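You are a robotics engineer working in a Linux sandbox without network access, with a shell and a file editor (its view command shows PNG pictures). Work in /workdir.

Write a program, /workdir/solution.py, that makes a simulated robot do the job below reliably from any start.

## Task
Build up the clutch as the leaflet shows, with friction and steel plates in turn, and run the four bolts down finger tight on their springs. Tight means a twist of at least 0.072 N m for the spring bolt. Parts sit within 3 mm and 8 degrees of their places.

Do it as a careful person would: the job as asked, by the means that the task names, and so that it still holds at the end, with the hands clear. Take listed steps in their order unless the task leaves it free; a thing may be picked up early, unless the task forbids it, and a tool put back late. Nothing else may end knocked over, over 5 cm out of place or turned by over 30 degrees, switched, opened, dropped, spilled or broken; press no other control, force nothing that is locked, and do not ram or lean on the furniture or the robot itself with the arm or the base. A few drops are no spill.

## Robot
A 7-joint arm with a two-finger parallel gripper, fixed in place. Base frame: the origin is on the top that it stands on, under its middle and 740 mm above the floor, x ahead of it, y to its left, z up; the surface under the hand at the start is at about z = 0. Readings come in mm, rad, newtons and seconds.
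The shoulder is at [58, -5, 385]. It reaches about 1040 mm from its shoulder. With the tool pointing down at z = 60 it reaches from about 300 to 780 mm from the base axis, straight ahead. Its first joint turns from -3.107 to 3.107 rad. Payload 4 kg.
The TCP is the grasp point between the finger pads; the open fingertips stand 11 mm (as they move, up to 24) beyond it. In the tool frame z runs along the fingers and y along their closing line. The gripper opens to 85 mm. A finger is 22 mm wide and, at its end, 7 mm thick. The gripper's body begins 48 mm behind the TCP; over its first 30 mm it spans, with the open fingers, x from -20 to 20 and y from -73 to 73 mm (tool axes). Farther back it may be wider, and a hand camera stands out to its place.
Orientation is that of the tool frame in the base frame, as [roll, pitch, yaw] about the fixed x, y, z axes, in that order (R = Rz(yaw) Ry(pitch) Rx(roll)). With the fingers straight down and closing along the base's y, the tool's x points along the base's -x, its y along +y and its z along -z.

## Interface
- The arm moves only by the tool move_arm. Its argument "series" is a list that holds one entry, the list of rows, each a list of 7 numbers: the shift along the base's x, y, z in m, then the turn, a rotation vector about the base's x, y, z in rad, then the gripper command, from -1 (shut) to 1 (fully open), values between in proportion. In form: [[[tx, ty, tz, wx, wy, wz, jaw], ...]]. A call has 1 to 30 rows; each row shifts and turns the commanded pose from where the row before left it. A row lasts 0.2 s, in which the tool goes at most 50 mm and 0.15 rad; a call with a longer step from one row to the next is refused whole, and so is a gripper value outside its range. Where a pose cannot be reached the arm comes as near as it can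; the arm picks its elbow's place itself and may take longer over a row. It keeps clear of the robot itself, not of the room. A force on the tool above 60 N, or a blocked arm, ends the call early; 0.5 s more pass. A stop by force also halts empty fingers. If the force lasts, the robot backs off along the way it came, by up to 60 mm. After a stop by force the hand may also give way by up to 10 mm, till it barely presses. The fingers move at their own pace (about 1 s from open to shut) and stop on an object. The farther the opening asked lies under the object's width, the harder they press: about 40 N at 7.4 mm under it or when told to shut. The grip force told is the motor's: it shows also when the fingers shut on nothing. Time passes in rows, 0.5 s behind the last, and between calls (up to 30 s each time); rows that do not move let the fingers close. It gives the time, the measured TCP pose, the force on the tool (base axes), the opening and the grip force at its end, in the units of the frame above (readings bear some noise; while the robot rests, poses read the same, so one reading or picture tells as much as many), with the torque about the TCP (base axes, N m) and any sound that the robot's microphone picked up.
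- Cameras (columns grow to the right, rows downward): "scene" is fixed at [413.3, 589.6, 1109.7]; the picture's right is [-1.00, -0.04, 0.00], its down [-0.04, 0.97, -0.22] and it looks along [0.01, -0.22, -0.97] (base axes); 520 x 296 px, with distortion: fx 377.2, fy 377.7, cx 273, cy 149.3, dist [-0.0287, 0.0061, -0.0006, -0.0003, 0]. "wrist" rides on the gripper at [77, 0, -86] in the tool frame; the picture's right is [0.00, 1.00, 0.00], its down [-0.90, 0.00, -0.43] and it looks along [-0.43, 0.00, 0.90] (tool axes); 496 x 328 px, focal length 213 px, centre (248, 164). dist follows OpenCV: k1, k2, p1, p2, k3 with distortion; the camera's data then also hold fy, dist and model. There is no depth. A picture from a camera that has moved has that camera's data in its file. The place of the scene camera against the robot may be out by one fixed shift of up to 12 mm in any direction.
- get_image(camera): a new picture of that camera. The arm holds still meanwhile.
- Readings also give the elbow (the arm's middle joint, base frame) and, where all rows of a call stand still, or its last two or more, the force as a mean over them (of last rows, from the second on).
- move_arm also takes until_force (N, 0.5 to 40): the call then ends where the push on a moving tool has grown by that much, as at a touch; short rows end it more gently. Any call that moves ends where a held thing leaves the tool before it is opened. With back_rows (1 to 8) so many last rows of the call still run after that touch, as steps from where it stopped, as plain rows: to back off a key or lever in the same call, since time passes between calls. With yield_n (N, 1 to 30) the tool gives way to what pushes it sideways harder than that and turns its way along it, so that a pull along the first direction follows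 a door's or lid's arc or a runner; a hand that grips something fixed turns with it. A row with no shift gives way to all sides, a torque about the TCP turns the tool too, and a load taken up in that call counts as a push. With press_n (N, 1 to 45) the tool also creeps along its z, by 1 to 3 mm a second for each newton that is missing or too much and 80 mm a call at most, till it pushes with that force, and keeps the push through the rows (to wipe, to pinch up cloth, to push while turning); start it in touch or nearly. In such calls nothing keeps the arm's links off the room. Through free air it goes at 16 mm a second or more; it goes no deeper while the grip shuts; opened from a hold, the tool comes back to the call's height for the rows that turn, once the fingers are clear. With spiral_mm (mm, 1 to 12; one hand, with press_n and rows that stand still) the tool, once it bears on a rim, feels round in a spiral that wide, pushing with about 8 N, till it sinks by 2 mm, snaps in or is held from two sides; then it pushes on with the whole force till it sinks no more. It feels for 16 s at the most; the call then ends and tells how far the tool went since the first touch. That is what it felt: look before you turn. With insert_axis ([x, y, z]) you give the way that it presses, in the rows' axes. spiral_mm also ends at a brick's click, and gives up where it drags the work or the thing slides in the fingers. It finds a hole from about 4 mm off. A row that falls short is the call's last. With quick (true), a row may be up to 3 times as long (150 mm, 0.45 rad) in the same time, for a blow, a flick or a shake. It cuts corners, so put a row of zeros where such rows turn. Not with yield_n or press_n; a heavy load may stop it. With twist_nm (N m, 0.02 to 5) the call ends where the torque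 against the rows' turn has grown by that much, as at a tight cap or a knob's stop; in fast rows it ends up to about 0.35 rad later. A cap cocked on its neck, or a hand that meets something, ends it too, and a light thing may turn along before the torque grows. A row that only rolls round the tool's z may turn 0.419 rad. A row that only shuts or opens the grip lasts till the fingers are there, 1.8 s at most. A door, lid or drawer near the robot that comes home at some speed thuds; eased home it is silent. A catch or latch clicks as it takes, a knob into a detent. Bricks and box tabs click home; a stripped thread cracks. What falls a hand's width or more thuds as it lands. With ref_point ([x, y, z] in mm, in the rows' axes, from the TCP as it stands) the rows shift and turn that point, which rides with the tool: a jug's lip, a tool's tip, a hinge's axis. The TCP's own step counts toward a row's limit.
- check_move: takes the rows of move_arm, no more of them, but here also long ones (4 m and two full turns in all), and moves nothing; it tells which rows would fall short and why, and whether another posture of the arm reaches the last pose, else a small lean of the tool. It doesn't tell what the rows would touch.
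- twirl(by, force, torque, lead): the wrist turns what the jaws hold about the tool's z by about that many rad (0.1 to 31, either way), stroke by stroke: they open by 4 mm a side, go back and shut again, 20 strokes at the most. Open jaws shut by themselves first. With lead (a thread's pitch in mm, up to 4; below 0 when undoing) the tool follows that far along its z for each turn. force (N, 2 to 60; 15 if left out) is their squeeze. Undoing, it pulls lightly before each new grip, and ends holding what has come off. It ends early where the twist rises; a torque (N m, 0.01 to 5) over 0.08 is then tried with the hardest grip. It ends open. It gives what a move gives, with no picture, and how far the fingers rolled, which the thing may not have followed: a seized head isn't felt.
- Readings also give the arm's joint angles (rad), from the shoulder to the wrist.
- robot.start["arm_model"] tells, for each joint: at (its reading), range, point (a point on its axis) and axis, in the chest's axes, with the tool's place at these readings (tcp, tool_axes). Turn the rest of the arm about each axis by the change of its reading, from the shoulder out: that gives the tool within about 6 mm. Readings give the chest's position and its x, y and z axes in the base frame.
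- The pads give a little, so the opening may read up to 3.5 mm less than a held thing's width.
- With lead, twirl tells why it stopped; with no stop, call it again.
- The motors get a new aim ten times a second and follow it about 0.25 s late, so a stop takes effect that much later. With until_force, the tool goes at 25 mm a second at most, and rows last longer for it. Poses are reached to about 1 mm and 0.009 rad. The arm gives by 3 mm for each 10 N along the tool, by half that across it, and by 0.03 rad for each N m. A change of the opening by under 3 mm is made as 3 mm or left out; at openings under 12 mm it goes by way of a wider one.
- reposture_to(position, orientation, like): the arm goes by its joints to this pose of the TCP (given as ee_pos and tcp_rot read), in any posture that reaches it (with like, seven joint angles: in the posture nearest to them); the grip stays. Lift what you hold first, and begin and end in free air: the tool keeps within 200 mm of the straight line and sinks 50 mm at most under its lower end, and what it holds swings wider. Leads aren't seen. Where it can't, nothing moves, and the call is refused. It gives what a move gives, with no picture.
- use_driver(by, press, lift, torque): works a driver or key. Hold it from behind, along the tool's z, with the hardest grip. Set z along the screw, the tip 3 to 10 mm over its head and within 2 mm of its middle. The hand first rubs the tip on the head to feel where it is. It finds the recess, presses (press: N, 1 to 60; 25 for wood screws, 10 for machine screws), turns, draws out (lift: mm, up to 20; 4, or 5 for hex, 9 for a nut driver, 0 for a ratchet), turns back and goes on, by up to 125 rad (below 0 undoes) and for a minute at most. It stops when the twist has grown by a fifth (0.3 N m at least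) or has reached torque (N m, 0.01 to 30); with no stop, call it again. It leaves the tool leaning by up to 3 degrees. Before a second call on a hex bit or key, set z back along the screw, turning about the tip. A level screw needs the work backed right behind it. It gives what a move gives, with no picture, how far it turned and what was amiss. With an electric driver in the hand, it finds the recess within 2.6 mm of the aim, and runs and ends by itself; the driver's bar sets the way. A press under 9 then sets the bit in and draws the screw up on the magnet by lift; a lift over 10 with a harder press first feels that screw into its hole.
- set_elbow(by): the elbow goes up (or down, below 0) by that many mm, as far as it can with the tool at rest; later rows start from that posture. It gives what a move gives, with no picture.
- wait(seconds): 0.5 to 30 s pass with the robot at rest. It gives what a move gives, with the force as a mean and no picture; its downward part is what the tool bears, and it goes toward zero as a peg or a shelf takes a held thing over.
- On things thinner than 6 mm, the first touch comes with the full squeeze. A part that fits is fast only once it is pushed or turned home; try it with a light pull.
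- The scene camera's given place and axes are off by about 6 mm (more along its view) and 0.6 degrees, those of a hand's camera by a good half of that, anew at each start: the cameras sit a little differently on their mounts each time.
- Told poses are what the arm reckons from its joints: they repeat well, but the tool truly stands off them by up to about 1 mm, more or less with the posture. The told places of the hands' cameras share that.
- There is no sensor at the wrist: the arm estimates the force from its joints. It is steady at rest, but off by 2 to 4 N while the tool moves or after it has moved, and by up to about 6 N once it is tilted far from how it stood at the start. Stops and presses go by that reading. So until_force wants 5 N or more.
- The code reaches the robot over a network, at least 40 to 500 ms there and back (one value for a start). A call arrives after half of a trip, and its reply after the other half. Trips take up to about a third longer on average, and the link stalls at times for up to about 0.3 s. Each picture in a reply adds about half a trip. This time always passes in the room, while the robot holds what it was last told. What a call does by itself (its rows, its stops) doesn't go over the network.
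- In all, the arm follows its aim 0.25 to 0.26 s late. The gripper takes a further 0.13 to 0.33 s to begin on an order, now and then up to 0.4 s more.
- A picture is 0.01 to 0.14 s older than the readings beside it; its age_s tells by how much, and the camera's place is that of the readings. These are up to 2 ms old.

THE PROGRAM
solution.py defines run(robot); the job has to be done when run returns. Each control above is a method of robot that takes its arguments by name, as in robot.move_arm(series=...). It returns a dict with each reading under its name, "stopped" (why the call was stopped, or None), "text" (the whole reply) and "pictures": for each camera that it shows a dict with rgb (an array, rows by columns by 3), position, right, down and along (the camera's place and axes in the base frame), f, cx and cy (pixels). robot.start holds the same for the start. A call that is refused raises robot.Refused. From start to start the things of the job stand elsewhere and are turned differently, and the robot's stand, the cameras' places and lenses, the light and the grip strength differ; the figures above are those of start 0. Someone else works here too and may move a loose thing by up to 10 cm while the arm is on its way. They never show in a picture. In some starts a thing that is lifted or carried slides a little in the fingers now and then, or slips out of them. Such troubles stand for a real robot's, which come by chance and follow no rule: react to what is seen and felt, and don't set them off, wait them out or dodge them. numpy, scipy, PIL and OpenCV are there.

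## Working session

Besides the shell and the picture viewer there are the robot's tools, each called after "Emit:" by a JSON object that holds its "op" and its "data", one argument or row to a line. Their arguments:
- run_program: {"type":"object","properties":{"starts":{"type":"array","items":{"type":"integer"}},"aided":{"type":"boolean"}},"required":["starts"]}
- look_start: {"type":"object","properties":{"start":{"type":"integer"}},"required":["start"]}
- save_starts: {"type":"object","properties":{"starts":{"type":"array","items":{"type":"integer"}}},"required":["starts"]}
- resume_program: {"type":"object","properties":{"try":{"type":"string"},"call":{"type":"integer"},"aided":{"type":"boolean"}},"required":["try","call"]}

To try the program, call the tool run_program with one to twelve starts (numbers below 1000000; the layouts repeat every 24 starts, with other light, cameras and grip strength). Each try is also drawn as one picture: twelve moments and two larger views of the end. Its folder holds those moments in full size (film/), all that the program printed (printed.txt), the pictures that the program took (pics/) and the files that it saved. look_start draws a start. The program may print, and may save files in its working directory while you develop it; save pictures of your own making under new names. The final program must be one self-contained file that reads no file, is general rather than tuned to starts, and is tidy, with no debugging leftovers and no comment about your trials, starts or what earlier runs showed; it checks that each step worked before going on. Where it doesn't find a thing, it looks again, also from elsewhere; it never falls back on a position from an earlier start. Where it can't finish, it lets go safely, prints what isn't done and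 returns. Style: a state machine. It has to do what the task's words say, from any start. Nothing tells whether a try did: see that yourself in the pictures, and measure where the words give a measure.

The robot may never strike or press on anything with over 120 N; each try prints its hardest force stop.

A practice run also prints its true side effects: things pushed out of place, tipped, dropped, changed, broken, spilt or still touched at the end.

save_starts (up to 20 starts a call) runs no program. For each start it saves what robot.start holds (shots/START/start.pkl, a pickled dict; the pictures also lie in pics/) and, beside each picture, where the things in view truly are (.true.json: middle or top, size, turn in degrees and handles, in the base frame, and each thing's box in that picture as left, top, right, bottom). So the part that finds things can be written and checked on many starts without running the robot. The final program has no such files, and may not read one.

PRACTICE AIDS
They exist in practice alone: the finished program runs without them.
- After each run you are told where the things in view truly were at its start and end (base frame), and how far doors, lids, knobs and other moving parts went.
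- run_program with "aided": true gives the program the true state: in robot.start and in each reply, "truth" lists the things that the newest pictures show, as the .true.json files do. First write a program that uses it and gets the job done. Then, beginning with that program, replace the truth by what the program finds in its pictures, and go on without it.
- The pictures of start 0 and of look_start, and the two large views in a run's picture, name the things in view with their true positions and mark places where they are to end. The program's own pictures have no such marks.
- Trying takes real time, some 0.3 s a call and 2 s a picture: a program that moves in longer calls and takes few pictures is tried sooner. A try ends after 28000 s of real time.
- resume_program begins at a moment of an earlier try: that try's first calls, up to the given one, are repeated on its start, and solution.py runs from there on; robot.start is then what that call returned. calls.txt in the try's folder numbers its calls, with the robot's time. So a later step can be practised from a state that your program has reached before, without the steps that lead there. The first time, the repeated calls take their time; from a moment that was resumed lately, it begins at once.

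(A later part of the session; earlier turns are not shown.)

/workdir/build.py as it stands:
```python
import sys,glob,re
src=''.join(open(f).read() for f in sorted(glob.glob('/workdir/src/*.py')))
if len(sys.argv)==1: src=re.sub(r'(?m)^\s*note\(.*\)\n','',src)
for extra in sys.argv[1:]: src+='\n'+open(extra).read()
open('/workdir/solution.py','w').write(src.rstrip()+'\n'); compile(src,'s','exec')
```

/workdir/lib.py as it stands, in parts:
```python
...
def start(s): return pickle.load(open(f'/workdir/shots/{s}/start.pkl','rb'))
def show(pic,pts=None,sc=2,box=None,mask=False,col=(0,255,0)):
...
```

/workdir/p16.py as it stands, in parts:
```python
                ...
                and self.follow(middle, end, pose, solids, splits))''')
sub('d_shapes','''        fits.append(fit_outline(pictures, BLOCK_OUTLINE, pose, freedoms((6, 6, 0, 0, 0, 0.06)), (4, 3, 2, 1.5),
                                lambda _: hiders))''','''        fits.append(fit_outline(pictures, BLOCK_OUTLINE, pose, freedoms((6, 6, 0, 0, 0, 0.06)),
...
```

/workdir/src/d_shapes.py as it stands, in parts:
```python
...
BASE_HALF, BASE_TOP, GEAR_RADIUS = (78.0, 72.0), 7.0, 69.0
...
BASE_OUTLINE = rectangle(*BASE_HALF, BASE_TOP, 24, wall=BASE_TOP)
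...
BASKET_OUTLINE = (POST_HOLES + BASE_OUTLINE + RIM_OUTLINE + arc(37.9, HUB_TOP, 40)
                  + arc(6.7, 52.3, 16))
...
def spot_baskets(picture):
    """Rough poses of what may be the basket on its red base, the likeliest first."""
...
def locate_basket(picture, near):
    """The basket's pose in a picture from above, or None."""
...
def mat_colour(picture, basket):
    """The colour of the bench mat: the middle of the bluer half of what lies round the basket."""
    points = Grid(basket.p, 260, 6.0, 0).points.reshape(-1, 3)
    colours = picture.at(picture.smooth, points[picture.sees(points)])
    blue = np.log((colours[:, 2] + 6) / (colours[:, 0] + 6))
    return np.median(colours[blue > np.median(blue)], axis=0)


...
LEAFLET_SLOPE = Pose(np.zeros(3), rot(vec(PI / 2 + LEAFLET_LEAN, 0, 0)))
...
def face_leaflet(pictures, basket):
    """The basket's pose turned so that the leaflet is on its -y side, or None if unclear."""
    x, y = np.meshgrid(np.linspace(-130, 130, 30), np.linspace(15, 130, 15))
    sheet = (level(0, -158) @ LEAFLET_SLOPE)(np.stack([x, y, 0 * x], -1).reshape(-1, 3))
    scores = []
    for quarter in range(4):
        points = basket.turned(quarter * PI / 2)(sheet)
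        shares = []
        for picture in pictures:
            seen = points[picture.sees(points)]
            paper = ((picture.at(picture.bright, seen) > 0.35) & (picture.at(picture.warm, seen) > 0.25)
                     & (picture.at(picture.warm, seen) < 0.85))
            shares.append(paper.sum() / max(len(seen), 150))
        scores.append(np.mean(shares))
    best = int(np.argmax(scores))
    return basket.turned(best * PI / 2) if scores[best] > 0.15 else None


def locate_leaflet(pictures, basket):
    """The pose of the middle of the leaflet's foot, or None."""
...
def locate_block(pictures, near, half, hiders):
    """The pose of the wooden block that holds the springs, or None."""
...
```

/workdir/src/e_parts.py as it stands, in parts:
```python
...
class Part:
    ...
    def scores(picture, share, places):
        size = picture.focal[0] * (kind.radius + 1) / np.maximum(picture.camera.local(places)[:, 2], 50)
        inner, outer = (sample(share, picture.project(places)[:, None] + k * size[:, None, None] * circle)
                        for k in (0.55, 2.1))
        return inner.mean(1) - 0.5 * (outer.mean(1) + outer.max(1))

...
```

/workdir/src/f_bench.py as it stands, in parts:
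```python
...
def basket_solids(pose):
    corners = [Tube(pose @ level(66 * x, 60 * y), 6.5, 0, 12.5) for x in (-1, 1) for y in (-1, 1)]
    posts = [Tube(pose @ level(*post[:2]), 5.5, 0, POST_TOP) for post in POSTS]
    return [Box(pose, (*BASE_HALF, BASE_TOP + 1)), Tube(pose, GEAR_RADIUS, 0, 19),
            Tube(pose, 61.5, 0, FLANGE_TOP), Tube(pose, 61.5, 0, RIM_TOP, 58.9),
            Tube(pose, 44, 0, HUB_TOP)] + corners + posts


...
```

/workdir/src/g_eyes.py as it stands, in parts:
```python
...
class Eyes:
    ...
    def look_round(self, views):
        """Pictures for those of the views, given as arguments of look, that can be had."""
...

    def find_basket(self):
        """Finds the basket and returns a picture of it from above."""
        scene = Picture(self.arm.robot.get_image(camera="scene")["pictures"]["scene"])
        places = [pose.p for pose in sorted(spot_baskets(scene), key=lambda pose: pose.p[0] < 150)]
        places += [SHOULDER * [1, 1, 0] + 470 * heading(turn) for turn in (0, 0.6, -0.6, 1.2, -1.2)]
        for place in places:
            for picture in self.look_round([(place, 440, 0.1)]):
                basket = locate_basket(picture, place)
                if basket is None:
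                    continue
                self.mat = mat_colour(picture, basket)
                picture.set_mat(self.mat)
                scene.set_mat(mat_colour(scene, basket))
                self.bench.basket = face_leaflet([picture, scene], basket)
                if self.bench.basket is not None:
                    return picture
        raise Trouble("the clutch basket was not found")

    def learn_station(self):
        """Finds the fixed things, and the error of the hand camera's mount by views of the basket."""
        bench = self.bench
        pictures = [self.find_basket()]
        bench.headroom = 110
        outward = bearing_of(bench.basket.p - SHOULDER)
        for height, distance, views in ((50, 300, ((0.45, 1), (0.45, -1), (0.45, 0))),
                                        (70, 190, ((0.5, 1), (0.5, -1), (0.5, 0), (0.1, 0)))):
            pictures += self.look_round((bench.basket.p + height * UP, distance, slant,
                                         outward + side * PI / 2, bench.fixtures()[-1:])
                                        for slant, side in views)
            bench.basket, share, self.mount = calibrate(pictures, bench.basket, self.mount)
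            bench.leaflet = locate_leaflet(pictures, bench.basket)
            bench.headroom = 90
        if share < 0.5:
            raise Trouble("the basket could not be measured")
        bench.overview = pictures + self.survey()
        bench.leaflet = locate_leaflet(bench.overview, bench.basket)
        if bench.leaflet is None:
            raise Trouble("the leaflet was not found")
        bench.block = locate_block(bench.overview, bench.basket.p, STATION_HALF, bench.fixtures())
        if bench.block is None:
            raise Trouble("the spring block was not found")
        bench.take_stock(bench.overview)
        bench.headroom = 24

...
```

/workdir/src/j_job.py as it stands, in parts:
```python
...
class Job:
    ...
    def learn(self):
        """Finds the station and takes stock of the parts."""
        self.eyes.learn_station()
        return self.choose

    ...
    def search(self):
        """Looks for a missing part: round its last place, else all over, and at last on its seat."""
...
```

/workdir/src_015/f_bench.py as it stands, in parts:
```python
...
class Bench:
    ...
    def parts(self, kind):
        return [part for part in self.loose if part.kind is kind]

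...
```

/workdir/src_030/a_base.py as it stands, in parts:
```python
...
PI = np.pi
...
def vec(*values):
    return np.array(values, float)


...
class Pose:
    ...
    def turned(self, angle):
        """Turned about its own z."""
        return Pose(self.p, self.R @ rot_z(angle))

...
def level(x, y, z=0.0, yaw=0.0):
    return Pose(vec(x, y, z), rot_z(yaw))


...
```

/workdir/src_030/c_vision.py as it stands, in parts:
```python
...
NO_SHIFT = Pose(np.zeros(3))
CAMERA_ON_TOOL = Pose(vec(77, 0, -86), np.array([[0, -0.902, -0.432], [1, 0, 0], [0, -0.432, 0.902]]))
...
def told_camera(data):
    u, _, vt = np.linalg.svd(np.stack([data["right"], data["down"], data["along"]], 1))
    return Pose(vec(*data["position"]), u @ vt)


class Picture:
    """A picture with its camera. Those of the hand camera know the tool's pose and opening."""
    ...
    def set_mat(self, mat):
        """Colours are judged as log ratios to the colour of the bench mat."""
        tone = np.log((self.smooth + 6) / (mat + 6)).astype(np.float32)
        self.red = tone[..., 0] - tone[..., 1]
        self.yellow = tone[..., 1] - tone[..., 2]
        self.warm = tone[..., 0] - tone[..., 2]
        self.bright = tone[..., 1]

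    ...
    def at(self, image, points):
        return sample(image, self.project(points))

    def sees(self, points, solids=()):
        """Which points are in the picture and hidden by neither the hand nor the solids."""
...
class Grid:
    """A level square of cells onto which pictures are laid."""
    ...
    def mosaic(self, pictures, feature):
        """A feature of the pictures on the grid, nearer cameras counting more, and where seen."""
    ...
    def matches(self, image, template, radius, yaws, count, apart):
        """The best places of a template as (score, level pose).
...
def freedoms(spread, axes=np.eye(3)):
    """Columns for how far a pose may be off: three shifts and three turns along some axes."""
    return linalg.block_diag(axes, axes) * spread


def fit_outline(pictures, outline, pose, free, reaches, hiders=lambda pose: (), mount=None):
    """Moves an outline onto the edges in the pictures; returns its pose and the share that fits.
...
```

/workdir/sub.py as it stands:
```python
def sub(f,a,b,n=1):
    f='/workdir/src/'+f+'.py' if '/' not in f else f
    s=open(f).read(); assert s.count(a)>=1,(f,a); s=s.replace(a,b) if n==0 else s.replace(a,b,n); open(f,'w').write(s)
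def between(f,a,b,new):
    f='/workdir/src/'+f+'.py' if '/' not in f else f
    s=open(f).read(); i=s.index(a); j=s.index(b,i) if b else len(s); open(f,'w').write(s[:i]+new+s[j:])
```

```bash
cd /workdir && sed -n 175,290p src/c_vision.py; cat > t47.py <<'EOF'
exec(open('lib.py').read())
def loadpic(f,mount=NO_SHIFT,mat=None):
    d=json.load(open(f[:-4]+'.json')); d['rgb']=cv2.imread(f)[...,::-1].copy()
    if 'scene' in f: return Picture(d,mat=mat)
    tool=told_camera(d)@CAMERA_ON_TOOL.inverse
    return Picture(d,mount,tool,85.0,mat)
if __name__=='__main__':
    D='runs/031_start253/pics/'
    sc=loadpic(D+'001_scene.png'); pl=spot_baskets(sc); print([p.p.round() for p in pl])
    p=loadpic(D+'003_wrist.png'); near=pl[0].p
    grid = Grid(near, 220, 2.0, BASE_TOP)
    red, _ = grid.mosaic([p], redness)
    score, rough = grid.matches(red, basket_template, 130, np.radians(np.arange(0, 180, 3)), 1, 1)[0]
    print(score,rough.p,np.degrees(rough.yaw))
    ims=[]
    for turn in (0,PI/2):
        pose,share=fit_outline([p], BASE_OUTLINE, level(*rough.p[:2], 0, rough.yaw + turn),freedoms((10, 10, 8, 0, 0, 0.1)), (4, 3, 2, 1.5), basket_hiders)
        pose2, share2 = fit_outline([p], BASKET_OUTLINE, pose, freedoms((5, 5, 8, 0.02, 0.02, 0.03)),(2, 1.5), basket_hiders)
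        print(turn,share,pose.p,np.degrees(pose.yaw),share2,pose2.p)
        ims.append(show(p,pose2(BASKET_OUTLINE.points),5,320))
    cv2.imwrite('v/a.png',np.hstack(ims))
    b=locate_basket(p,near); print(b)
EOF
python t47.py
```

```text
            score = cv2.filter2D(image, -1, kernel.astype(np.float32),
                                 borderType=cv2.BORDER_CONSTANT)
            turn[score > best] = yaw
            best = np.maximum(best, score)
        found = []
        for _ in range(count):
            k = np.unravel_index(best.argmax(), best.shape)
            found.append((float(best[k]), level(*self.points[k], turn[k])))
            best[flat_distance(self.points, self.points[k]) < apart] = -9
        return found


@dataclass
class Outline:
    """Edge points of a shape. Where the wall under an edge faces the camera, its foot counts."""
    points: np.ndarray
    tangents: np.ndarray
    walls: np.ndarray                        # outward normals times the wall's height

    def __add__(self, other):
        return Outline(np.vstack([self.points, other.points]),
                       np.vstack([self.tangents, other.tangents]),
                       np.vstack([self.walls, other.walls]))

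    def moved(self, pose):
        return Outline(pose(self.points), self.tangents @ pose.R.T, self.walls @ pose.R.T)

    def repeated(self, count):
        copies = [self.moved(level(0, 0, 0, 2 * PI * k / count)) for k in range(count)]
        return sum(copies[1:], copies[0])

    def seen_from(self, pose, eye):
        """The points and tangents in the base frame, and how far each can be trusted."""
        sight = unit(pose.local(eye) - self.points)
        facing = (self.walls * sight).sum(1)
        points = self.points - np.outer((facing > 0) * np.linalg.norm(self.walls, axis=1), UP)
        return pose(points), self.tangents @ pose.R.T, np.where(facing > 0.3, 0.4, 1.0)


def arc(radius, z, count, start=0.0, end=2 * PI, wall=0.0, centre=(0, 0)):
    """Edge points on a circle; wall is the height under it, below zero for a bore."""
    angles = start + (end - start) * (np.arange(count) + 0.5) / count
    return Outline(radius * heading(angles) + [*centre, z], heading(angles + PI / 2),
                   wall * heading(angles))


def stroke(start, end, count, wall=0.0):
    """Edge points on a level line whose wall is on its right."""
    start, end = vec(*start), vec(*end)
    along = np.tile(unit(end - start), (count, 1))
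    points = start + np.outer((np.arange(count) + 0.5) / count, end - start)
    return Outline(points, along, wall * np.cross(along, UP))


def rectangle(half_x, half_y, z, count, wall=0.0):
    sides = (stroke((half_x, -half_y, z), (half_x, half_y, z), count, wall)
             + stroke((half_x, half_y, z), (-half_x, half_y, z), count, wall))
    return sides.repeated(2)


def scan_outline(pictures, outline, poses, hiders=lambda pose: ()):
    """How well the pictures' edges bear out an outline at each of some poses near each other."""
    scores = np.zeros(len(poses))
    for picture in pictures:
        points, tangents, trust = outline.seen_from(poses[0], picture.camera.p)
        seen = picture.sees(points, hiders(poses[0]))
        points, tangents = poses[0].local(points[seen]), tangents[seen] @ poses[0].R
        p, R = np.array([pose.p for pose in poses]), np.array([pose.R.T for pose in poses])
        scores += picture.edge_strength(points @ R + p[:, None], tangents @ R) @ trust[seen]
    return scores / (len(pictures) * len(outline.points))


def slide_outline(pictures, outline, pose, span, step, hiders=lambda pose: ()):
    """The level shift of a pose, by span at most, at which an outline fits the pictures best."""
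    ticks = np.arange(-int(span / step), int(span / step) + 1) * step
    poses = [pose] + [pose.shifted((x, y, 0)) for x in ticks for y in ticks]
    return poses[scan_outline(pictures, outline, poses, hiders).argmax()]


def freedoms(spread, axes=np.eye(3)):
    """Columns for how far a pose may be off: three shifts and three turns along some axes."""
    return linalg.block_diag(axes, axes) * spread


def fit_outline(pictures, outline, pose, free, reaches, hiders=lambda pose: (), mount=None):
    """Moves an outline onto the edges in the pictures; returns its pose and the share that fits.

    With a mount, the hand camera's error is fitted too, and returned as a third value.
    """
    share, drift = 0.0, np.zeros(6)
    if mount is not None:
        spread = vec(5, 5, 8, 0.012, 0.012, 0.012)
        free = linalg.block_diag(free, freedoms(spread))
        drift = np.r_[drift, mount.offset_from(NO_SHIFT) / spread]
    for reach in reaches:
        rows, misses, weights, looked = [], [], [], 0
        for picture in pictures:
            points, tangents, trust = outline.seen_from(pose, picture.camera.p)
            seen = picture.sees(points, hiders(pose))
            if seen.sum() < 3:
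                continue
            looked += seen.sum()
            normal, offset, valid = picture.find_edges(points[seen], tangents[seen], reach)
            points, normal = points[seen][valid], normal[valid] * picture.focal
            q = picture.camera.local(points)
            pull = np.c_[normal, -(normal * q[:, :2]).sum(1) / q[:, 2]] / q[:, 2:]
            push = pull @ picture.camera.R.T
            columns = [push, np.cross(points - pose.p, push)]
            rows.append(np.hstack(columns + ([] if mount is None else [-pull, -np.cross(q, pull)])))
            misses.append(offset[valid])
            weights.append(trust[seen][valid])
        if not looked:
            break
        rows, misses, weights = np.vstack(rows) @ free, np.concatenate(misses), np.concatenate(weights)
        step = np.zeros(len(drift))
        for scale in (0.6 * reach, 0.4 * reach, 0.25 * reach, 0.25 * reach):
[array([308., 436.,   0.]), array([ 288., -344.,    0.]), array([ 280., -224.,    0.]), array([288., 564.,   0.]), array([ 408., -264.,    0.]), array([ 144., -284.,    0.])]
0.3873562216758728 [322. 436.   7.] 90.0
0 0.9629629629629629 [320.6024213  435.67244542  -2.47414547] 89.76852442741105 0.7678571428571429 [320.61616674 435.6464149   -2.50868463]
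1.5707963267948966 0.6282051282051282 [326.83989229 441.11208339   1.38857348] 179.84356070430943 0.4420289855072464 [326.78188687 441.35703651   0.10425445]
Pose(p=array([320.61616674, 435.6464149 ,   0.        ]), R=array([[ 0.00401096, -0.99999196,  0.        ],
       [ 0.99999196,  0.00401096,  0.        ],
       [ 0.        ,  0.        ,  1.        ]]))
```

View /workdir/v/a.png

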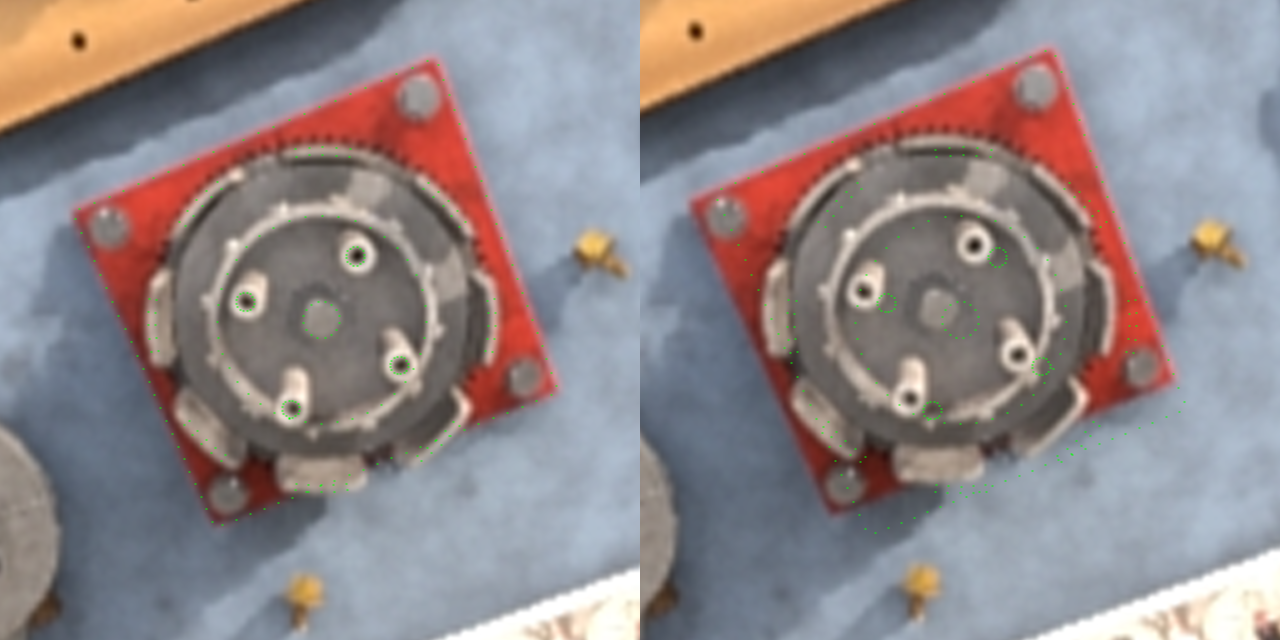

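```bash
cd /workdir && cat > t48.py <<'EOF'
exec(open('t47.py').read().split("if __name__")[0])
D='runs/031_start253/pics/'
sc=loadpic(D+'001_scene.png'); p=loadpic(D+'003_wrist.png'); b=locate_basket(p,vec(308,436,0))
p.set_mat(mat_colour(p,b)); sc.set_mat(mat_colour(sc,b)); print(mat_colour(p,b),mat_colour(sc,b))
x, y = np.meshgrid(np.linspace(-130, 130, 30), np.linspace(15, 130, 15))
sheet = (level(0, -158) @ LEAFLET_SLOPE)(np.stack([x, y, 0 * x], -1).reshape(-1, 3))
for q in range(4):
    pts=b.turned(q*PI/2)(sheet)
    for pic in (p,sc):
        seen=pts[pic.sees(pts)]
        if len(seen): print(q,len(seen),np.percentile(pic.at(pic.bright,seen),[10,30,50,70,90]).round(2),np.percentile(pic.at(pic.warm,seen),[10,30,50,70,90]).round(2))
cv2.imwrite('v/a.png',np.hstack([cv2.imread(D+'003_wrist.png')[:296],cv2.imread(D+'001_scene.png')]))
EOF
python t48.py
```

```text
[154.957   166.6235  181.18192] [134.05084 139.56633 148.04669]
0 341 [-0.15  0.22  0.39  0.41  0.41] [0.15 0.15 0.21 0.34 0.55]
0 450 [-0.01  0.23  0.43  0.56  0.58] [0.11 0.14 0.24 0.37 0.5 ]
1 450 [-0.45 -0.23 -0.06  0.04  0.08] [-0.03 -0.01 -0.    0.19  0.66]
1 450 [-0.32 -0.19 -0.06  0.05  0.1 ] [-0.04 -0.02 -0.01  0.09  0.57]
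2 389 [-0.38 -0.1   0.05  0.09  0.13] [-0.04 -0.02 -0.01  0.01  0.79]
2 450 [-0.43 -0.32 -0.07  0.    0.08] [-0.03  0.19  0.24  0.54  0.88]
3 349 [-0.58 -0.32 -0.2  -0.12 -0.  ] [-0.03 -0.01  0.19  0.3   0.61]
3 450 [-0.52 -0.29 -0.19 -0.12  0.01] [-0.04 -0.01  0.21  0.28  0.41]
```

View /workdir/v/a.png

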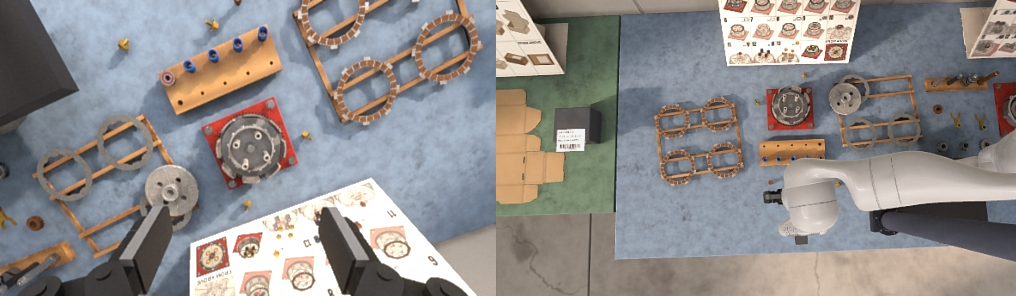

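Emit:
{"op": "save_starts", "data": {
  "starts": [1000,1001,1002,1003,1004,1005,1006,1007,1008,1009,1010,1011,1012,1013,1014,1015,1016,1017,1018,1019]
}}

```text
shots/1000: start.pkl, pics/000_scene.true.json, pics/000_wrist.true.json
shots/1001: start.pkl, pics/000_scene.true.json, pics/000_wrist.true.json
shots/1002: start.pkl, pics/000_scene.true.json, pics/000_wrist.true.json
shots/1003: start.pkl, pics/000_scene.true.json, pics/000_wrist.true.json
shots/1004: start.pkl, pics/000_scene.true.json, pics/000_wrist.true.json
shots/1005: start.pkl, pics/000_scene.true.json, pics/000_wrist.true.json
shots/1006: start.pkl, pics/000_scene.true.json, pics/000_wrist.true.json
shots/1007: start.pkl, pics/000_scene.true.json, pics/000_wrist.true.json
shots/1008: start.pkl, pics/000_scene.true.json, pics/000_wrist.true.json
shots/1009: start.pkl, pics/000_scene.true.json, pics/000_wrist.true.json
shots/1010: start.pkl, pics/000_scene.true.json, pics/000_wrist.true.json
shots/1011: start.pkl, pics/000_scene.true.json, pics/000_wrist.true.json
shots/1012: start.pkl, pics/000_scene.true.json, pics/000_wrist.true.json
shots/1013: start.pkl, pics/000_scene.true.json, pics/000_wrist.true.json
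shots/1014: start.pkl, pics/000_scene.true.json, pics/000_wrist.true.json
shots/1015: start.pkl, pics/000_scene.true.json, pics/000_wrist.true.json
shots/1016: start.pkl, pics/000_scene.true.json, pics/000_wrist.true.json
shots/1017: start.pkl, pics/000_scene.true.json, pics/000_wrist.true.json
shots/1018: start.pkl, pics/000_scene.true.json, pics/000_wrist.true.json
shots/1019: start.pkl, pics/000_scene.true.json, pics/000_wrist.true.json
```

```bash
cd /workdir; ls shots | tr '\n' ' '; ls runs | wc -l; du -sh runs; df -h . | tail -1; sed -n 1,60p src/e_parts.py
```

```text
0 1 10 1000 1001 1002 1003 1004 1005 1006 1007 1008 1009 1010 1011 1012 1013 1014 1015 1016 1017 1018 1019 11 12 13 14 15 16 17 18 19 2 20 21 22 23 3 4 5 6 7 8 9 137
5.1G	runs
/dev/vda        252G  6.5G   75G   9% /
# ---------------------------------------------------------------------------------------------
# The loose parts: their shapes and colours, and how they are found in pictures
# ---------------------------------------------------------------------------------------------

def greyish(picture):
    return ramp(picture.warm, 0.12, 0.24) * ramp(picture.warm, 0.62, 0.48)


def brownish(picture):
    return ramp(picture.warm, 0.4, 0.6) * ramp(picture.red, 0.85, 0.7)


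def bluish(picture):
    return ramp(picture.warm, -0.1, -0.32)


def with_glare(picture, share):
    """Adds to a colour's share the small washed-out spots that border on it."""
    count, spots, stats, _ = cv2.connectedComponentsWithStats(np.uint8(picture.smooth[..., 0] > 235))
    rim = cv2.dilate(share, np.ones((5, 5))) > 0.5
    own = (np.bincount(spots[rim], minlength=count) > 0.1 * stats[:, 4]) & (stats[:, 4] < 1200)
    return np.maximum(share, own[spots] & (spots > 0))


def brassy(picture):
    share = np.maximum(ramp(picture.yellow - 1.3 * picture.red, 0.06, 0.26),
                       ramp(picture.yellow, 0.6, 0.75) * ramp(picture.red, 0.5, 0.42))
    share *= ramp(picture.yellow, 0.15, 0.35)
    shine = ramp(picture.bright, 0.5, 0.8) * ramp(picture.yellow, 0.2, 0.3)
    return with_glare(picture, np.maximum(share, shine * (cv2.dilate(share, np.ones((3, 3))) > 0.5)))


def coppery(picture):
    share = ramp(picture.yellow - 0.2 * picture.red, 0.14, 0.34) * ramp(picture.red, 0.2, 0.42)
    return with_glare(picture, share * ramp(picture.yellow - 1.3 * picture.red, 0.25, 0.1))


def grey_or_red(picture):
    return np.maximum(greyish(picture), ramp(picture.red - picture.yellow, 0.03, 0.12))


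def off_mat(picture):
    return np.maximum(ramp(np.abs(picture.warm), 0.12, 0.26), ramp(picture.red, 0.1, 0.2))


@dataclass(eq=False)
class Kind:
    """A kind of part. All are turned about their own z; drums are (radius, low, high[, bore])."""
    name: str
    count: int
    drums: list
    colour: callable
    rests: tuple = (0,)                      # the tilts, in degrees, at which it lies still
    circles: Outline = None                  # edges that are the same at any turn about z
    marks: Outline = None                    # edges that show the turn
    repeats: int = 1                         # how often they repeat round z

    @property
    def radius(self):
        return max(drum[0] for drum in self.drums)
```

Emit:
{"op": "save_starts", "data": {
  "starts": [1020,1021,1022,1023,1024,1025,1026,1027,1028,1029,1030,1031,1032,1033,1034,1035,1036,1037,1038,1039]
}}

```text
shots/1020: start.pkl, pics/000_scene.true.json, pics/000_wrist.true.json
shots/1021: start.pkl, pics/000_scene.true.json, pics/000_wrist.true.json
shots/1022: start.pkl, pics/000_scene.true.json, pics/000_wrist.true.json
shots/1023: start.pkl, pics/000_scene.true.json, pics/000_wrist.true.json
shots/1024: start.pkl, pics/000_scene.true.json, pics/000_wrist.true.json
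shots/1025: start.pkl, pics/000_scene.true.json, pics/000_wrist.true.json
shots/1026: start.pkl, pics/000_scene.true.json, pics/000_wrist.true.json
shots/1027: start.pkl, pics/000_scene.true.json, pics/000_wrist.true.json
shots/1028: start.pkl, pics/000_scene.true.json, pics/000_wrist.true.json
shots/1029: start.pkl, pics/000_scene.true.json, pics/000_wrist.true.json
shots/1030: start.pkl, pics/000_scene.true.json, pics/000_wrist.true.json
shots/1031: start.pkl, pics/000_scene.true.json, pics/000_wrist.true.json
shots/1032: start.pkl, pics/000_scene.true.json, pics/000_wrist.true.json
shots/1033: start.pkl, pics/000_scene.true.json, pics/000_wrist.true.json
shots/1034: start.pkl, pics/000_scene.true.json, pics/000_wrist.true.json
shots/1035: start.pkl, pics/000_scene.true.json, pics/000_wrist.true.json
shots/1036: start.pkl, pics/000_scene.true.json, pics/000_wrist.true.json
shots/1037: start.pkl, pics/000_scene.true.json, pics/000_wrist.true.json
shots/1038: start.pkl, pics/000_scene.true.json, pics/000_wrist.true.json
shots/1039: start.pkl, pics/000_scene.true.json, pics/000_wrist.true.json
```

Emit:
{"op": "save_starts", "data": {
  "starts": [1040,1041,1042,1043,1044,1045,1046,1047,1048,1049,1050,1051,1052,1053,1054,1055,1056,1057,1058,1059]
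}}

```text
shots/1040: start.pkl, pics/000_scene.true.json, pics/000_wrist.true.json
shots/1041: start.pkl, pics/000_scene.true.json, pics/000_wrist.true.json
shots/1042: start.pkl, pics/000_scene.true.json, pics/000_wrist.true.json
shots/1043: start.pkl, pics/000_scene.true.json, pics/000_wrist.true.json
shots/1044: start.pkl, pics/000_scene.true.json, pics/000_wrist.true.json
shots/1045: start.pkl, pics/000_scene.true.json, pics/000_wrist.true.json
shots/1046: start.pkl, pics/000_scene.true.json, pics/000_wrist.true.json
shots/1047: start.pkl, pics/000_scene.true.json, pics/000_wrist.true.json
shots/1048: start.pkl, pics/000_scene.true.json, pics/000_wrist.true.json
shots/1049: start.pkl, pics/000_scene.true.json, pics/000_wrist.true.json
shots/1050: start.pkl, pics/000_scene.true.json, pics/000_wrist.true.json
shots/1051: start.pkl, pics/000_scene.true.json, pics/000_wrist.true.json
shots/1052: start.pkl, pics/000_scene.true.json, pics/000_wrist.true.json
shots/1053: start.pkl, pics/000_scene.true.json, pics/000_wrist.true.json
shots/1054: start.pkl, pics/000_scene.true.json, pics/000_wrist.true.json
shots/1055: start.pkl, pics/000_scene.true.json, pics/000_wrist.true.json
shots/1056: start.pkl, pics/000_scene.true.json, pics/000_wrist.true.json
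shots/1057: start.pkl, pics/000_scene.true.json, pics/000_wrist.true.json
shots/1058: start.pkl, pics/000_scene.true.json, pics/000_wrist.true.json
shots/1059: start.pkl, pics/000_scene.true.json, pics/000_wrist.true.json
```

Emit:
{"op": "save_starts", "data": {
  "starts": [1060,1061,1062,1063,1064,1065,1066,1067,1068,1069,1070,1071,1072,1073,1074,1075,1076,1077,1078,1079]
}}

```text
shots/1060: start.pkl, pics/000_scene.true.json, pics/000_wrist.true.json
shots/1061: start.pkl, pics/000_scene.true.json, pics/000_wrist.true.json
shots/1062: start.pkl, pics/000_scene.true.json, pics/000_wrist.true.json
shots/1063: start.pkl, pics/000_scene.true.json, pics/000_wrist.true.json
shots/1064: start.pkl, pics/000_scene.true.json, pics/000_wrist.true.json
shots/1065: start.pkl, pics/000_scene.true.json, pics/000_wrist.true.json
shots/1066: start.pkl, pics/000_scene.true.json, pics/000_wrist.true.json
shots/1067: start.pkl, pics/000_scene.true.json, pics/000_wrist.true.json
shots/1068: start.pkl, pics/000_scene.true.json, pics/000_wrist.true.json
shots/1069: start.pkl, pics/000_scene.true.json, pics/000_wrist.true.json
shots/1070: start.pkl, pics/000_scene.true.json, pics/000_wrist.true.json
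shots/1071: start.pkl, pics/000_scene.true.json, pics/000_wrist.true.json
shots/1072: start.pkl, pics/000_scene.true.json, pics/000_wrist.true.json
shots/1073: start.pkl, pics/000_scene.true.json, pics/000_wrist.true.json
shots/1074: start.pkl, pics/000_scene.true.json, pics/000_wrist.true.json
shots/1075: start.pkl, pics/000_scene.true.json, pics/000_wrist.true.json
shots/1076: start.pkl, pics/000_scene.true.json, pics/000_wrist.true.json
shots/1077: start.pkl, pics/000_scene.true.json, pics/000_wrist.true.json
shots/1078: start.pkl, pics/000_scene.true.json, pics/000_wrist.true.json
shots/1079: start.pkl, pics/000_scene.true.json, pics/000_wrist.true.json
```

Emit:
{"op": "save_starts", "data": {
  "starts": [1080,1081,1082,1083,1084,1085,1086,1087,1088,1089,1090,1091,1092,1093,1094,1095,1096,1097,1098,1099]
}}

```text
shots/1080: start.pkl, pics/000_scene.true.json, pics/000_wrist.true.json
shots/1081: start.pkl, pics/000_scene.true.json, pics/000_wrist.true.json
shots/1082: start.pkl, pics/000_scene.true.json, pics/000_wrist.true.json
shots/1083: start.pkl, pics/000_scene.true.json, pics/000_wrist.true.json
shots/1084: start.pkl, pics/000_scene.true.json, pics/000_wrist.true.json
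shots/1085: start.pkl, pics/000_scene.true.json, pics/000_wrist.true.json
shots/1086: start.pkl, pics/000_scene.true.json, pics/000_wrist.true.json
shots/1087: start.pkl, pics/000_scene.true.json, pics/000_wrist.true.json
shots/1088: start.pkl, pics/000_scene.true.json, pics/000_wrist.true.json
shots/1089: start.pkl, pics/000_scene.true.json, pics/000_wrist.true.json
shots/1090: start.pkl, pics/000_scene.true.json, pics/000_wrist.true.json
shots/1091: start.pkl, pics/000_scene.true.json, pics/000_wrist.true.json
shots/1092: start.pkl, pics/000_scene.true.json, pics/000_wrist.true.json
shots/1093: start.pkl, pics/000_scene.true.json, pics/000_wrist.true.json
shots/1094: start.pkl, pics/000_scene.true.json, pics/000_wrist.true.json
shots/1095: start.pkl, pics/000_scene.true.json, pics/000_wrist.true.json
shots/1096: start.pkl, pics/000_scene.true.json, pics/000_wrist.true.json
shots/1097: start.pkl, pics/000_scene.true.json, pics/000_wrist.true.json
shots/1098: start.pkl, pics/000_scene.true.json, pics/000_wrist.true.json
shots/1099: start.pkl, pics/000_scene.true.json, pics/000_wrist.true.json
```

Emit:
{"op": "save_starts", "data": {
  "starts": [1100,1101,1102,1103,1104,1105,1106,1107,1108,1109,1110,1111,1112,1113,1114,1115,1116,1117,1118,1119]
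}}

```text
shots/1100: start.pkl, pics/000_scene.true.json, pics/000_wrist.true.json
shots/1101: start.pkl, pics/000_scene.true.json, pics/000_wrist.true.json
shots/1102: start.pkl, pics/000_scene.true.json, pics/000_wrist.true.json
shots/1103: start.pkl, pics/000_scene.true.json, pics/000_wrist.true.json
shots/1104: start.pkl, pics/000_scene.true.json, pics/000_wrist.true.json
shots/1105: start.pkl, pics/000_scene.true.json, pics/000_wrist.true.json
shots/1106: start.pkl, pics/000_scene.true.json, pics/000_wrist.true.json
shots/1107: start.pkl, pics/000_scene.true.json, pics/000_wrist.true.json
shots/1108: start.pkl, pics/000_scene.true.json, pics/000_wrist.true.json
shots/1109: start.pkl, pics/000_scene.true.json, pics/000_wrist.true.json
shots/1110: start.pkl, pics/000_scene.true.json, pics/000_wrist.true.json
shots/1111: start.pkl, pics/000_scene.true.json, pics/000_wrist.true.json
shots/1112: start.pkl, pics/000_scene.true.json, pics/000_wrist.true.json
shots/1113: start.pkl, pics/000_scene.true.json, pics/000_wrist.true.json
shots/1114: start.pkl, pics/000_scene.true.json, pics/000_wrist.true.json
shots/1115: start.pkl, pics/000_scene.true.json, pics/000_wrist.true.json
shots/1116: start.pkl, pics/000_scene.true.json, pics/000_wrist.true.json
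shots/1117: start.pkl, pics/000_scene.true.json, pics/000_wrist.true.json
shots/1118: start.pkl, pics/000_scene.true.json, pics/000_wrist.true.json
shots/1119: start.pkl, pics/000_scene.true.json, pics/000_wrist.true.json
```

```bash
cd /workdir && cat > t49.py <<'EOF'
exec(open('t47.py').read().split("if __name__")[0])
import os,re
def stats(f):
    im=cv2.imread(f)[...,::-1].astype(np.float32); sm=cv2.GaussianBlur(im,(0,0),1.5)
    px=sm[5:230].reshape(-1,3); blue=np.log((px[:,2]+6)/(px[:,0]+6)); ok=(px[:,1]>45)
    px,blue=px[ok],blue[ok]; m=np.median(px[blue>np.percentile(blue,70)],0)
    mask=(np.abs(np.log((sm+6)/(m+6))).max(-1)<0.1)
    noise=np.median(np.abs(im-cv2.GaussianBlur(im,(0,0),1))[mask])
    g=im.mean(-1); gx=np.abs(np.diff(g,axis=1)); g3=np.abs(g[:,3:]-g[:,:-3]); top=g3>np.percentile(g3,99)
    sharp=np.median(np.maximum.reduce([gx[:,:-2],gx[:,1:-1],gx[:,2:]])[top]/g3[top])
    return [*m,np.log((m[2]+6)/(m[0]+6)),np.log((m[1]+6)/np.sqrt((m[0]+6)*(m[2]+6))),noise,sharp,(im.min(-1)>250).mean(),im.mean()]
R={};S={}
for d in sorted(glob.glob('runs/*_start*')):
    s=int(re.search(r'start(\d+)',d).group(1))
    if int(d[5:8])>=14 and os.path.exists(d+'/pics/000_wrist.png'): R[s]=stats(d+'/pics/000_wrist.png')
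for s in range(1000,1120): S[s]=stats(f'shots/{s}/pics/000_wrist.png')
pickle.dump((R,S),open('light.pkl','wb'))
names='r g b blue green noise sharp clip mean'.split()
for k,n in enumerate(names):
    a=np.array([v[k] for v in R.values()]); b=np.array([v[k] for v in S.values()]); o=np.argsort(b); ks=list(S)
    print(n,'run',np.percentile(a,[0,5,50,95,100]).round(2),'253: %.2f'%R[253][k],'saved',np.percentile(b,[0,5,50,95,100]).round(2),'lo',[ks[i] for i in o[:4]],'hi',[ks[i] for i in o[::-1][:4]])
print(len(R))
EOF
python t49.py
```

```text
r run [ 63.06  71.91  93.95 124.3  196.84] 253: 196.84 saved [ 66.16  72.48  97.28 126.66 144.2 ] lo [1083, 1099, 1044, 1109] hi [1004, 1050, 1081, 1096]
g run [ 67.99  76.36 103.82 135.68 215.23] 253: 215.23 saved [ 70.7   80.94 106.4  138.66 157.42] lo [1083, 1044, 1099, 1029] hi [1004, 1050, 1035, 1096]
b run [ 72.75  80.78 116.63 155.08 237.32] 253: 237.32 saved [ 76.64  87.94 115.84 151.88 169.15] lo [1083, 1109, 1029, 1059] hi [1035, 1004, 1096, 1050]
blue run [-0.01  0.08  0.18  0.27  0.33] 253: 0.18 saved [0.   0.09 0.18 0.29 0.35] lo [1116, 1012, 1107, 1081] hi [1016, 1098, 1051, 1118]
green run [-0.02 -0.02 -0.    0.02  0.03] 253: -0.00 saved [-0.03 -0.02  0.    0.02  0.04] lo [1017, 1067, 1060, 1098] hi [1109, 1079, 1118, 1097]
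noise run [0.53 0.55 0.79 1.22 1.34] 253: 0.90 saved [0.47 0.58 0.86 1.33 1.42] lo [1011, 1060, 1023, 1058] hi [1031, 1104, 1095, 1061]
sharp run [0.44 0.46 0.58 0.81 0.92] 253: 0.58 saved [0.43 0.46 0.58 0.8  0.94] lo [1002, 1023, 1011, 1051] hi [1019, 1009, 1097, 1091]
clip run [0.   0.   0.   0.   0.03] 253: 0.03 saved [0.   0.   0.   0.   0.01] lo [1001, 1002, 1006, 1005] hi [1004, 1079, 1087, 1010]
mean run [ 69.4   82.12  99.26 128.77 164.05] 253: 164.05 saved [ 73.56  83.9  103.05 127.82 155.33] lo [1103, 1086, 1111, 1090] hi [1035, 1050, 1096, 1004]
73
```

```bash
cd /workdir && python - <<'EOF'
import cv2,numpy as np,glob
fs=['runs/031_start253/pics/000_wrist.png','runs/031_start253/pics/003_wrist.png','shots/1004/pics/000_wrist.png','shots/1050/pics/000_wrist.png','shots/1083/pics/000_wrist.png','shots/1116/pics/000_wrist.png','shots/1016/pics/000_wrist.png','shots/1035/pics/000_wrist.png','shots/1012/pics/000_wrist.png']
ims=[cv2.putText(cv2.imread(f),f[5:18],(3,14),0,.5,(0,255,255),1) for f in fs]
cv2.imwrite('v/a.png',np.vstack([np.hstack(ims[i:i+3]) for i in (0,3,6)]))
EOF
```

```text
(no output)
```

View /workdir/v/a.png

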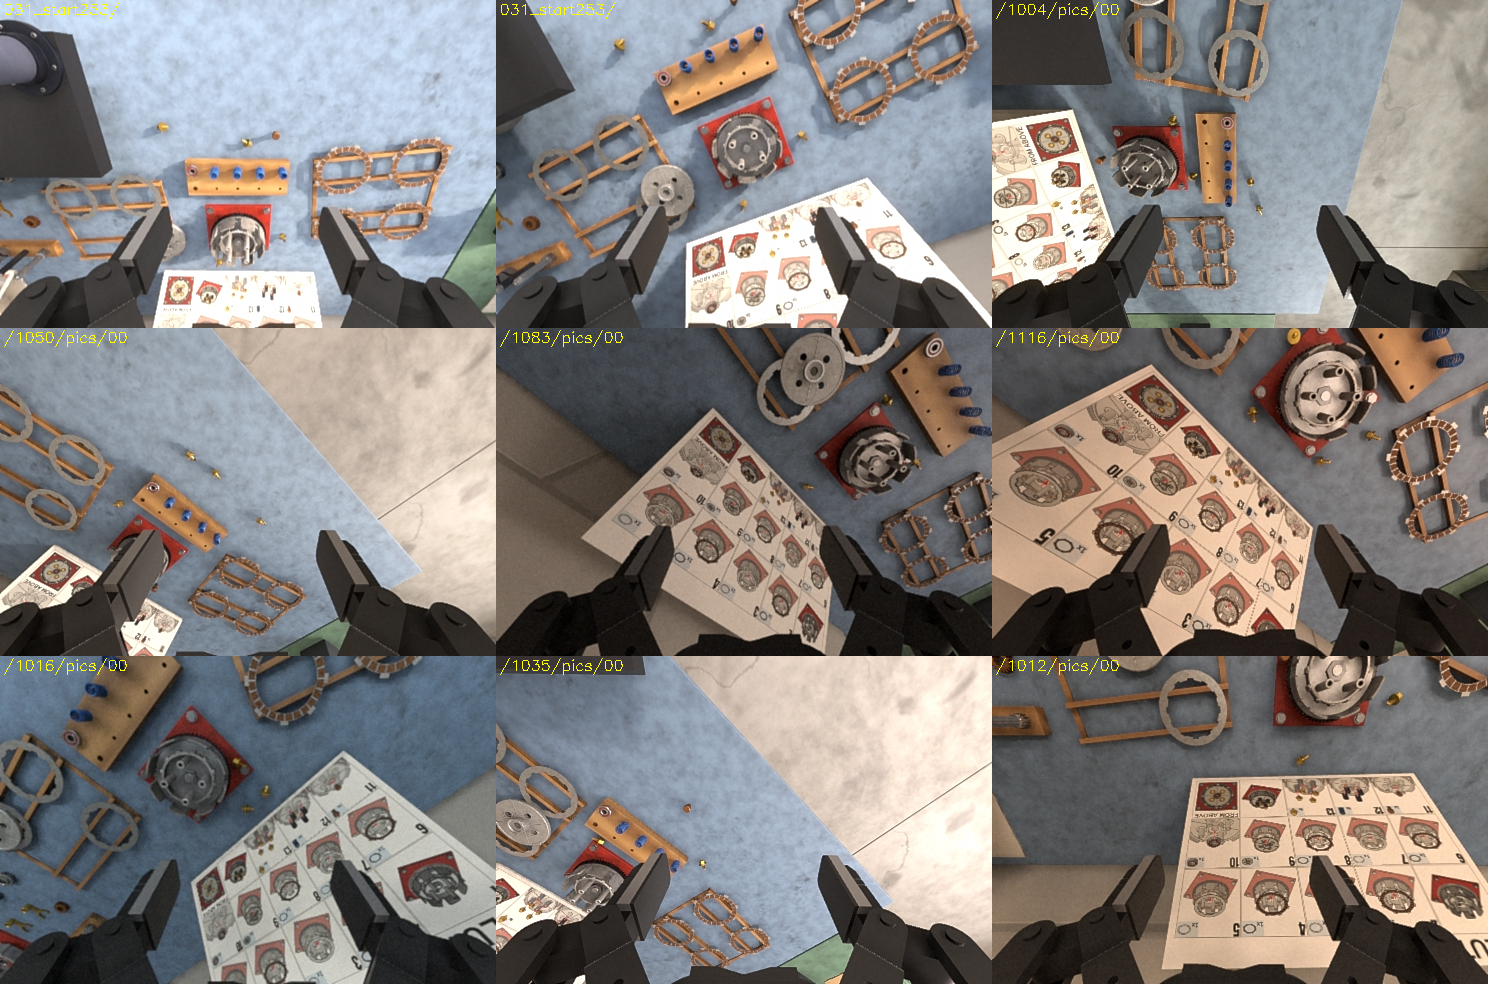

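```bash
cd /workdir && cat > t50.py <<'EOF'
exec(open('t47.py').read().split("if __name__")[0])
import os,re
x, y = np.meshgrid(np.linspace(-130, 130, 30), np.linspace(15, 130, 15))
sheet = (level(0, -158) @ LEAFLET_SLOPE)(np.stack([x, y, 0 * x], -1).reshape(-1, 3))
seenS=set(); out={}
for d in sorted(glob.glob('runs/*_start*'),reverse=True):
    s=int(re.search(r'start(\d+)',d).group(1))
    if int(d[5:8])<14 or s in seenS: continue
    fs=sorted(glob.glob(d+'/pics/*.png'),key=lambda f:int(f.split('/')[-1].split('_')[0])); fs=[f for f in fs if '/000_' not in f]
    if not fs or 'scene' not in fs[0]: continue
    sc=loadpic(fs[0]); pl=spot_baskets(sc); pl=sorted(pl,key=lambda pose: pose.p[0] < 150)
    b=None
    for k,f in enumerate(fs[1:4]):
        if 'wrist' in f and k<len(pl):
            p=loadpic(f); b=locate_basket(p,pl[k].p)
            if b is not None: break
    if b is None: print('nob',d); continue
    seenS.add(s)
    p.set_mat(mat_colour(p,b)); sc.set_mat(mat_colour(sc,b))
    V=[]
    for q in range(4):
        pts=b.turned(q*PI/2)(sheet); V.append([])
        for pic in (p,sc):
            seen=pts[pic.sees(pts)]; V[-1].append(np.c_[pic.at(pic.bright,seen),pic.at(pic.warm,seen),pic.at(pic.smooth,seen).reshape(-1,3)] if len(seen) else np.zeros((0,5)))
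    out[s]=(V,k,mat_colour(p,b),d,f,fs[0],b.p,b.R)
pickle.dump(out,open('side.pkl','wb')); print(len(out),[s for s in out if out[s][1]])
EOF
time python t50.py; cat > t51.py <<'EOF'
import pickle,numpy as np
out=pickle.load(open('side.pkl','rb'))
T={'old':lambda v:(v[:,0]>.35)&(v[:,1]>.25)&(v[:,1]<.85),
 'a':lambda v:(v[:,0]>.2)&(v[:,1]>.1)&(v[:,1]<.85),
 'b':lambda v:(v[:,0]>.25)&(v[:,1]>.1)&(v[:,1]<.7),
 'c':lambda v:(v[:,0]>.35)&(v[:,1]>.25)&(v[:,1]<.85)|(v[:,2:].min(1)>225),
 'd':lambda v:(v[:,0]>.35)&(v[:,1]>.25)&(v[:,1]<.85)|(v[:,2]>240)&(v[:,1]<.7),
 'e':lambda v:(v[:,0]>.3)&(v[:,1]<.85)}
ref={}
for n,t in T.items():
    rows=[]
    for s,(V,*_) in out.items():
        sc=np.array([np.mean([t(v).sum()/max(len(v),150) for v in q]) for q in V]); ref.setdefault(s,sc.argmax()); 
        rows.append((s,sc[ref[s]],np.delete(sc,ref[s]).max()))
    r=np.array(rows); print(n,'best',np.sort(r[:,1])[:5].round(2),r[r[:,1].argsort()[:3],0],'second',np.sort(r[:,2])[-4:].round(2),'margin',np.sort(r[:,1]-r[:,2])[:5].round(2),r[(r[:,1]-r[:,2]).argsort()[:3],0])
print(np.percentile([o[2][1] for o in out.values()],[0,5,50,95,98,100]))
EOF
python t51.py
```

```text
73 [13]
old best [0.05 0.22 0.28 0.46 0.47] [253. 132.  16.] second [0.17 0.18 0.19 0.24] margin [0.05 0.21 0.25 0.35 0.38] [253. 132.  16.]
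a best [0.58 0.6  0.6  0.62 0.63] [130. 149.  17.] second [0.27 0.33 0.35 0.38] margin [0.4  0.42 0.43 0.43 0.44] [ 19. 124. 256.]
b best [0.54 0.56 0.56 0.6  0.6 ] [130.  17. 149.] second [0.25 0.32 0.32 0.36] margin [0.38 0.4  0.4  0.41 0.42] [ 19. 256.  17.]
c best [0.46 0.47 0.47 0.49 0.5 ] [149. 132. 130.] second [0.17 0.18 0.19 0.24] margin [0.35 0.38 0.38 0.41 0.44] [ 17.   5. 256.]
d best [0.46 0.47 0.49 0.5  0.52] [149. 130.  17.] second [0.17 0.18 0.19 0.24] margin [0.35 0.38 0.38 0.44 0.44] [ 17.   5. 256.]
e best [0.51 0.52 0.53 0.55 0.55] [130. 149.  17.] second [0.23 0.3  0.31 0.35] margin [0.36 0.37 0.37 0.38 0.4 ] [256.  19.  17.]
[ 58.81480026  77.0010376   95.40326691 126.1854126  131.97768921
 166.62350464]
real	1m13.043s
user	1m11.389s
sys	0m1.389s
```

```bash
cd /workdir && cat > p17.py <<'EOF'
from sub import *
sub('d_shapes','''            paper = ((picture.at(picture.bright, seen) > 0.35) & (picture.at(picture.warm, seen) > 0.25)
                     & (picture.at(picture.warm, seen) < 0.85))
''','''            warm = picture.at(picture.warm, seen)
            paper = (picture.at(picture.bright, seen) > 0.2) & (warm > 0.1) & (warm < 0.85)
''')
sub('d_shapes','if scores[best] > 0.15 else None','if scores[best] > 0.2 else None')
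sub('g_eyes','''    def find_basket(self):
        """Finds the basket and returns a picture of it from above."""''','''    def find_basket(self, yaw):
        """Finds the basket and returns a picture of it from above."""''')
sub('g_eyes','self.look_round([(place, 440, 0.1)])','self.look_round([(place, 440, 0.1, yaw)])')
sub('g_eyes','def learn_station(self):','def learn_station(self, yaw=None):')
sub('g_eyes','[self.find_basket()]','[self.find_basket(yaw)]')
sub('j_job','''        """Finds the station and takes stock of the parts."""
        self.eyes.learn_station()
''','''        """Finds the station and takes stock of the parts; after a trouble, from another side."""
        self.eyes.learn_station(2.1 * self.effort if self.effort else None)
        self.effort = 0
''')
EOF
python p17.py && grep -n "bright\|smooth\[" src/*.py | grep -v "^src/c_vision" ; python build.py devbase.py dev3.py; cat > t52.py <<'EOF'
exec(open('t47.py').read().split("if __name__")[0])
D='runs/031_start253/pics/'
sc=loadpic(D+'001_scene.png'); p=loadpic(D+'003_wrist.png'); b=locate_basket(p,vec(308,436,0))
m=mat_colour(p,b); p.set_mat(m); sc.set_mat(mat_colour(sc,b)); b=face_leaflet([p,sc],b); print(b.p,np.degrees(b.yaw))
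print(locate_leaflet([p],b))
p0=loadpic(D+'000_wrist.png',mat=m)
print(locate_block([p],b.p,490,basket_solids(b)))
rows=[]
for q in (p,p0):
    rows.append(np.hstack([q.rgb[...,::-1].astype(np.uint8)]+[cv2.cvtColor(np.uint8(255*f(q)),8) for f in (greyish,brownish)]))
    rows.append(np.hstack([cv2.cvtColor(np.uint8(255*f(q)),8) for f in (brassy,coppery,bluish)]))
cv2.imwrite('v/a.png',np.vstack(rows))
EOF
python t52.py
```

```text
src/d_shapes.py:125:            paper = (picture.at(picture.bright, seen) > 0.2) & (warm > 0.1) & (warm < 0.85)
src/e_parts.py:19:    count, spots, stats, _ = cv2.connectedComponentsWithStats(np.uint8(picture.smooth[..., 0] > 235))
src/e_parts.py:29:    shine = ramp(picture.bright, 0.5, 0.8) * ramp(picture.yellow, 0.2, 0.3)
[320.61616674 435.6464149    0.        ] 89.77018848391207
Pose(p=array([477.37627669, 435.01250145,   4.59653556]), R=array([[ 0.01734177, -0.99984945, -0.00057951],
       [ 0.99984788,  0.01734282, -0.0018568 ],
       [ 0.00186657, -0.00054722,  0.99999811]]))
Pose(p=array([170.74077854, 436.68941787,   0.        ]), R=array([[-0.00591949,  0.99998248,  0.        ],
       [-0.99998248, -0.00591949,  0.        ],
       [ 0.        ,  0.        ,  1.        ]]))
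```

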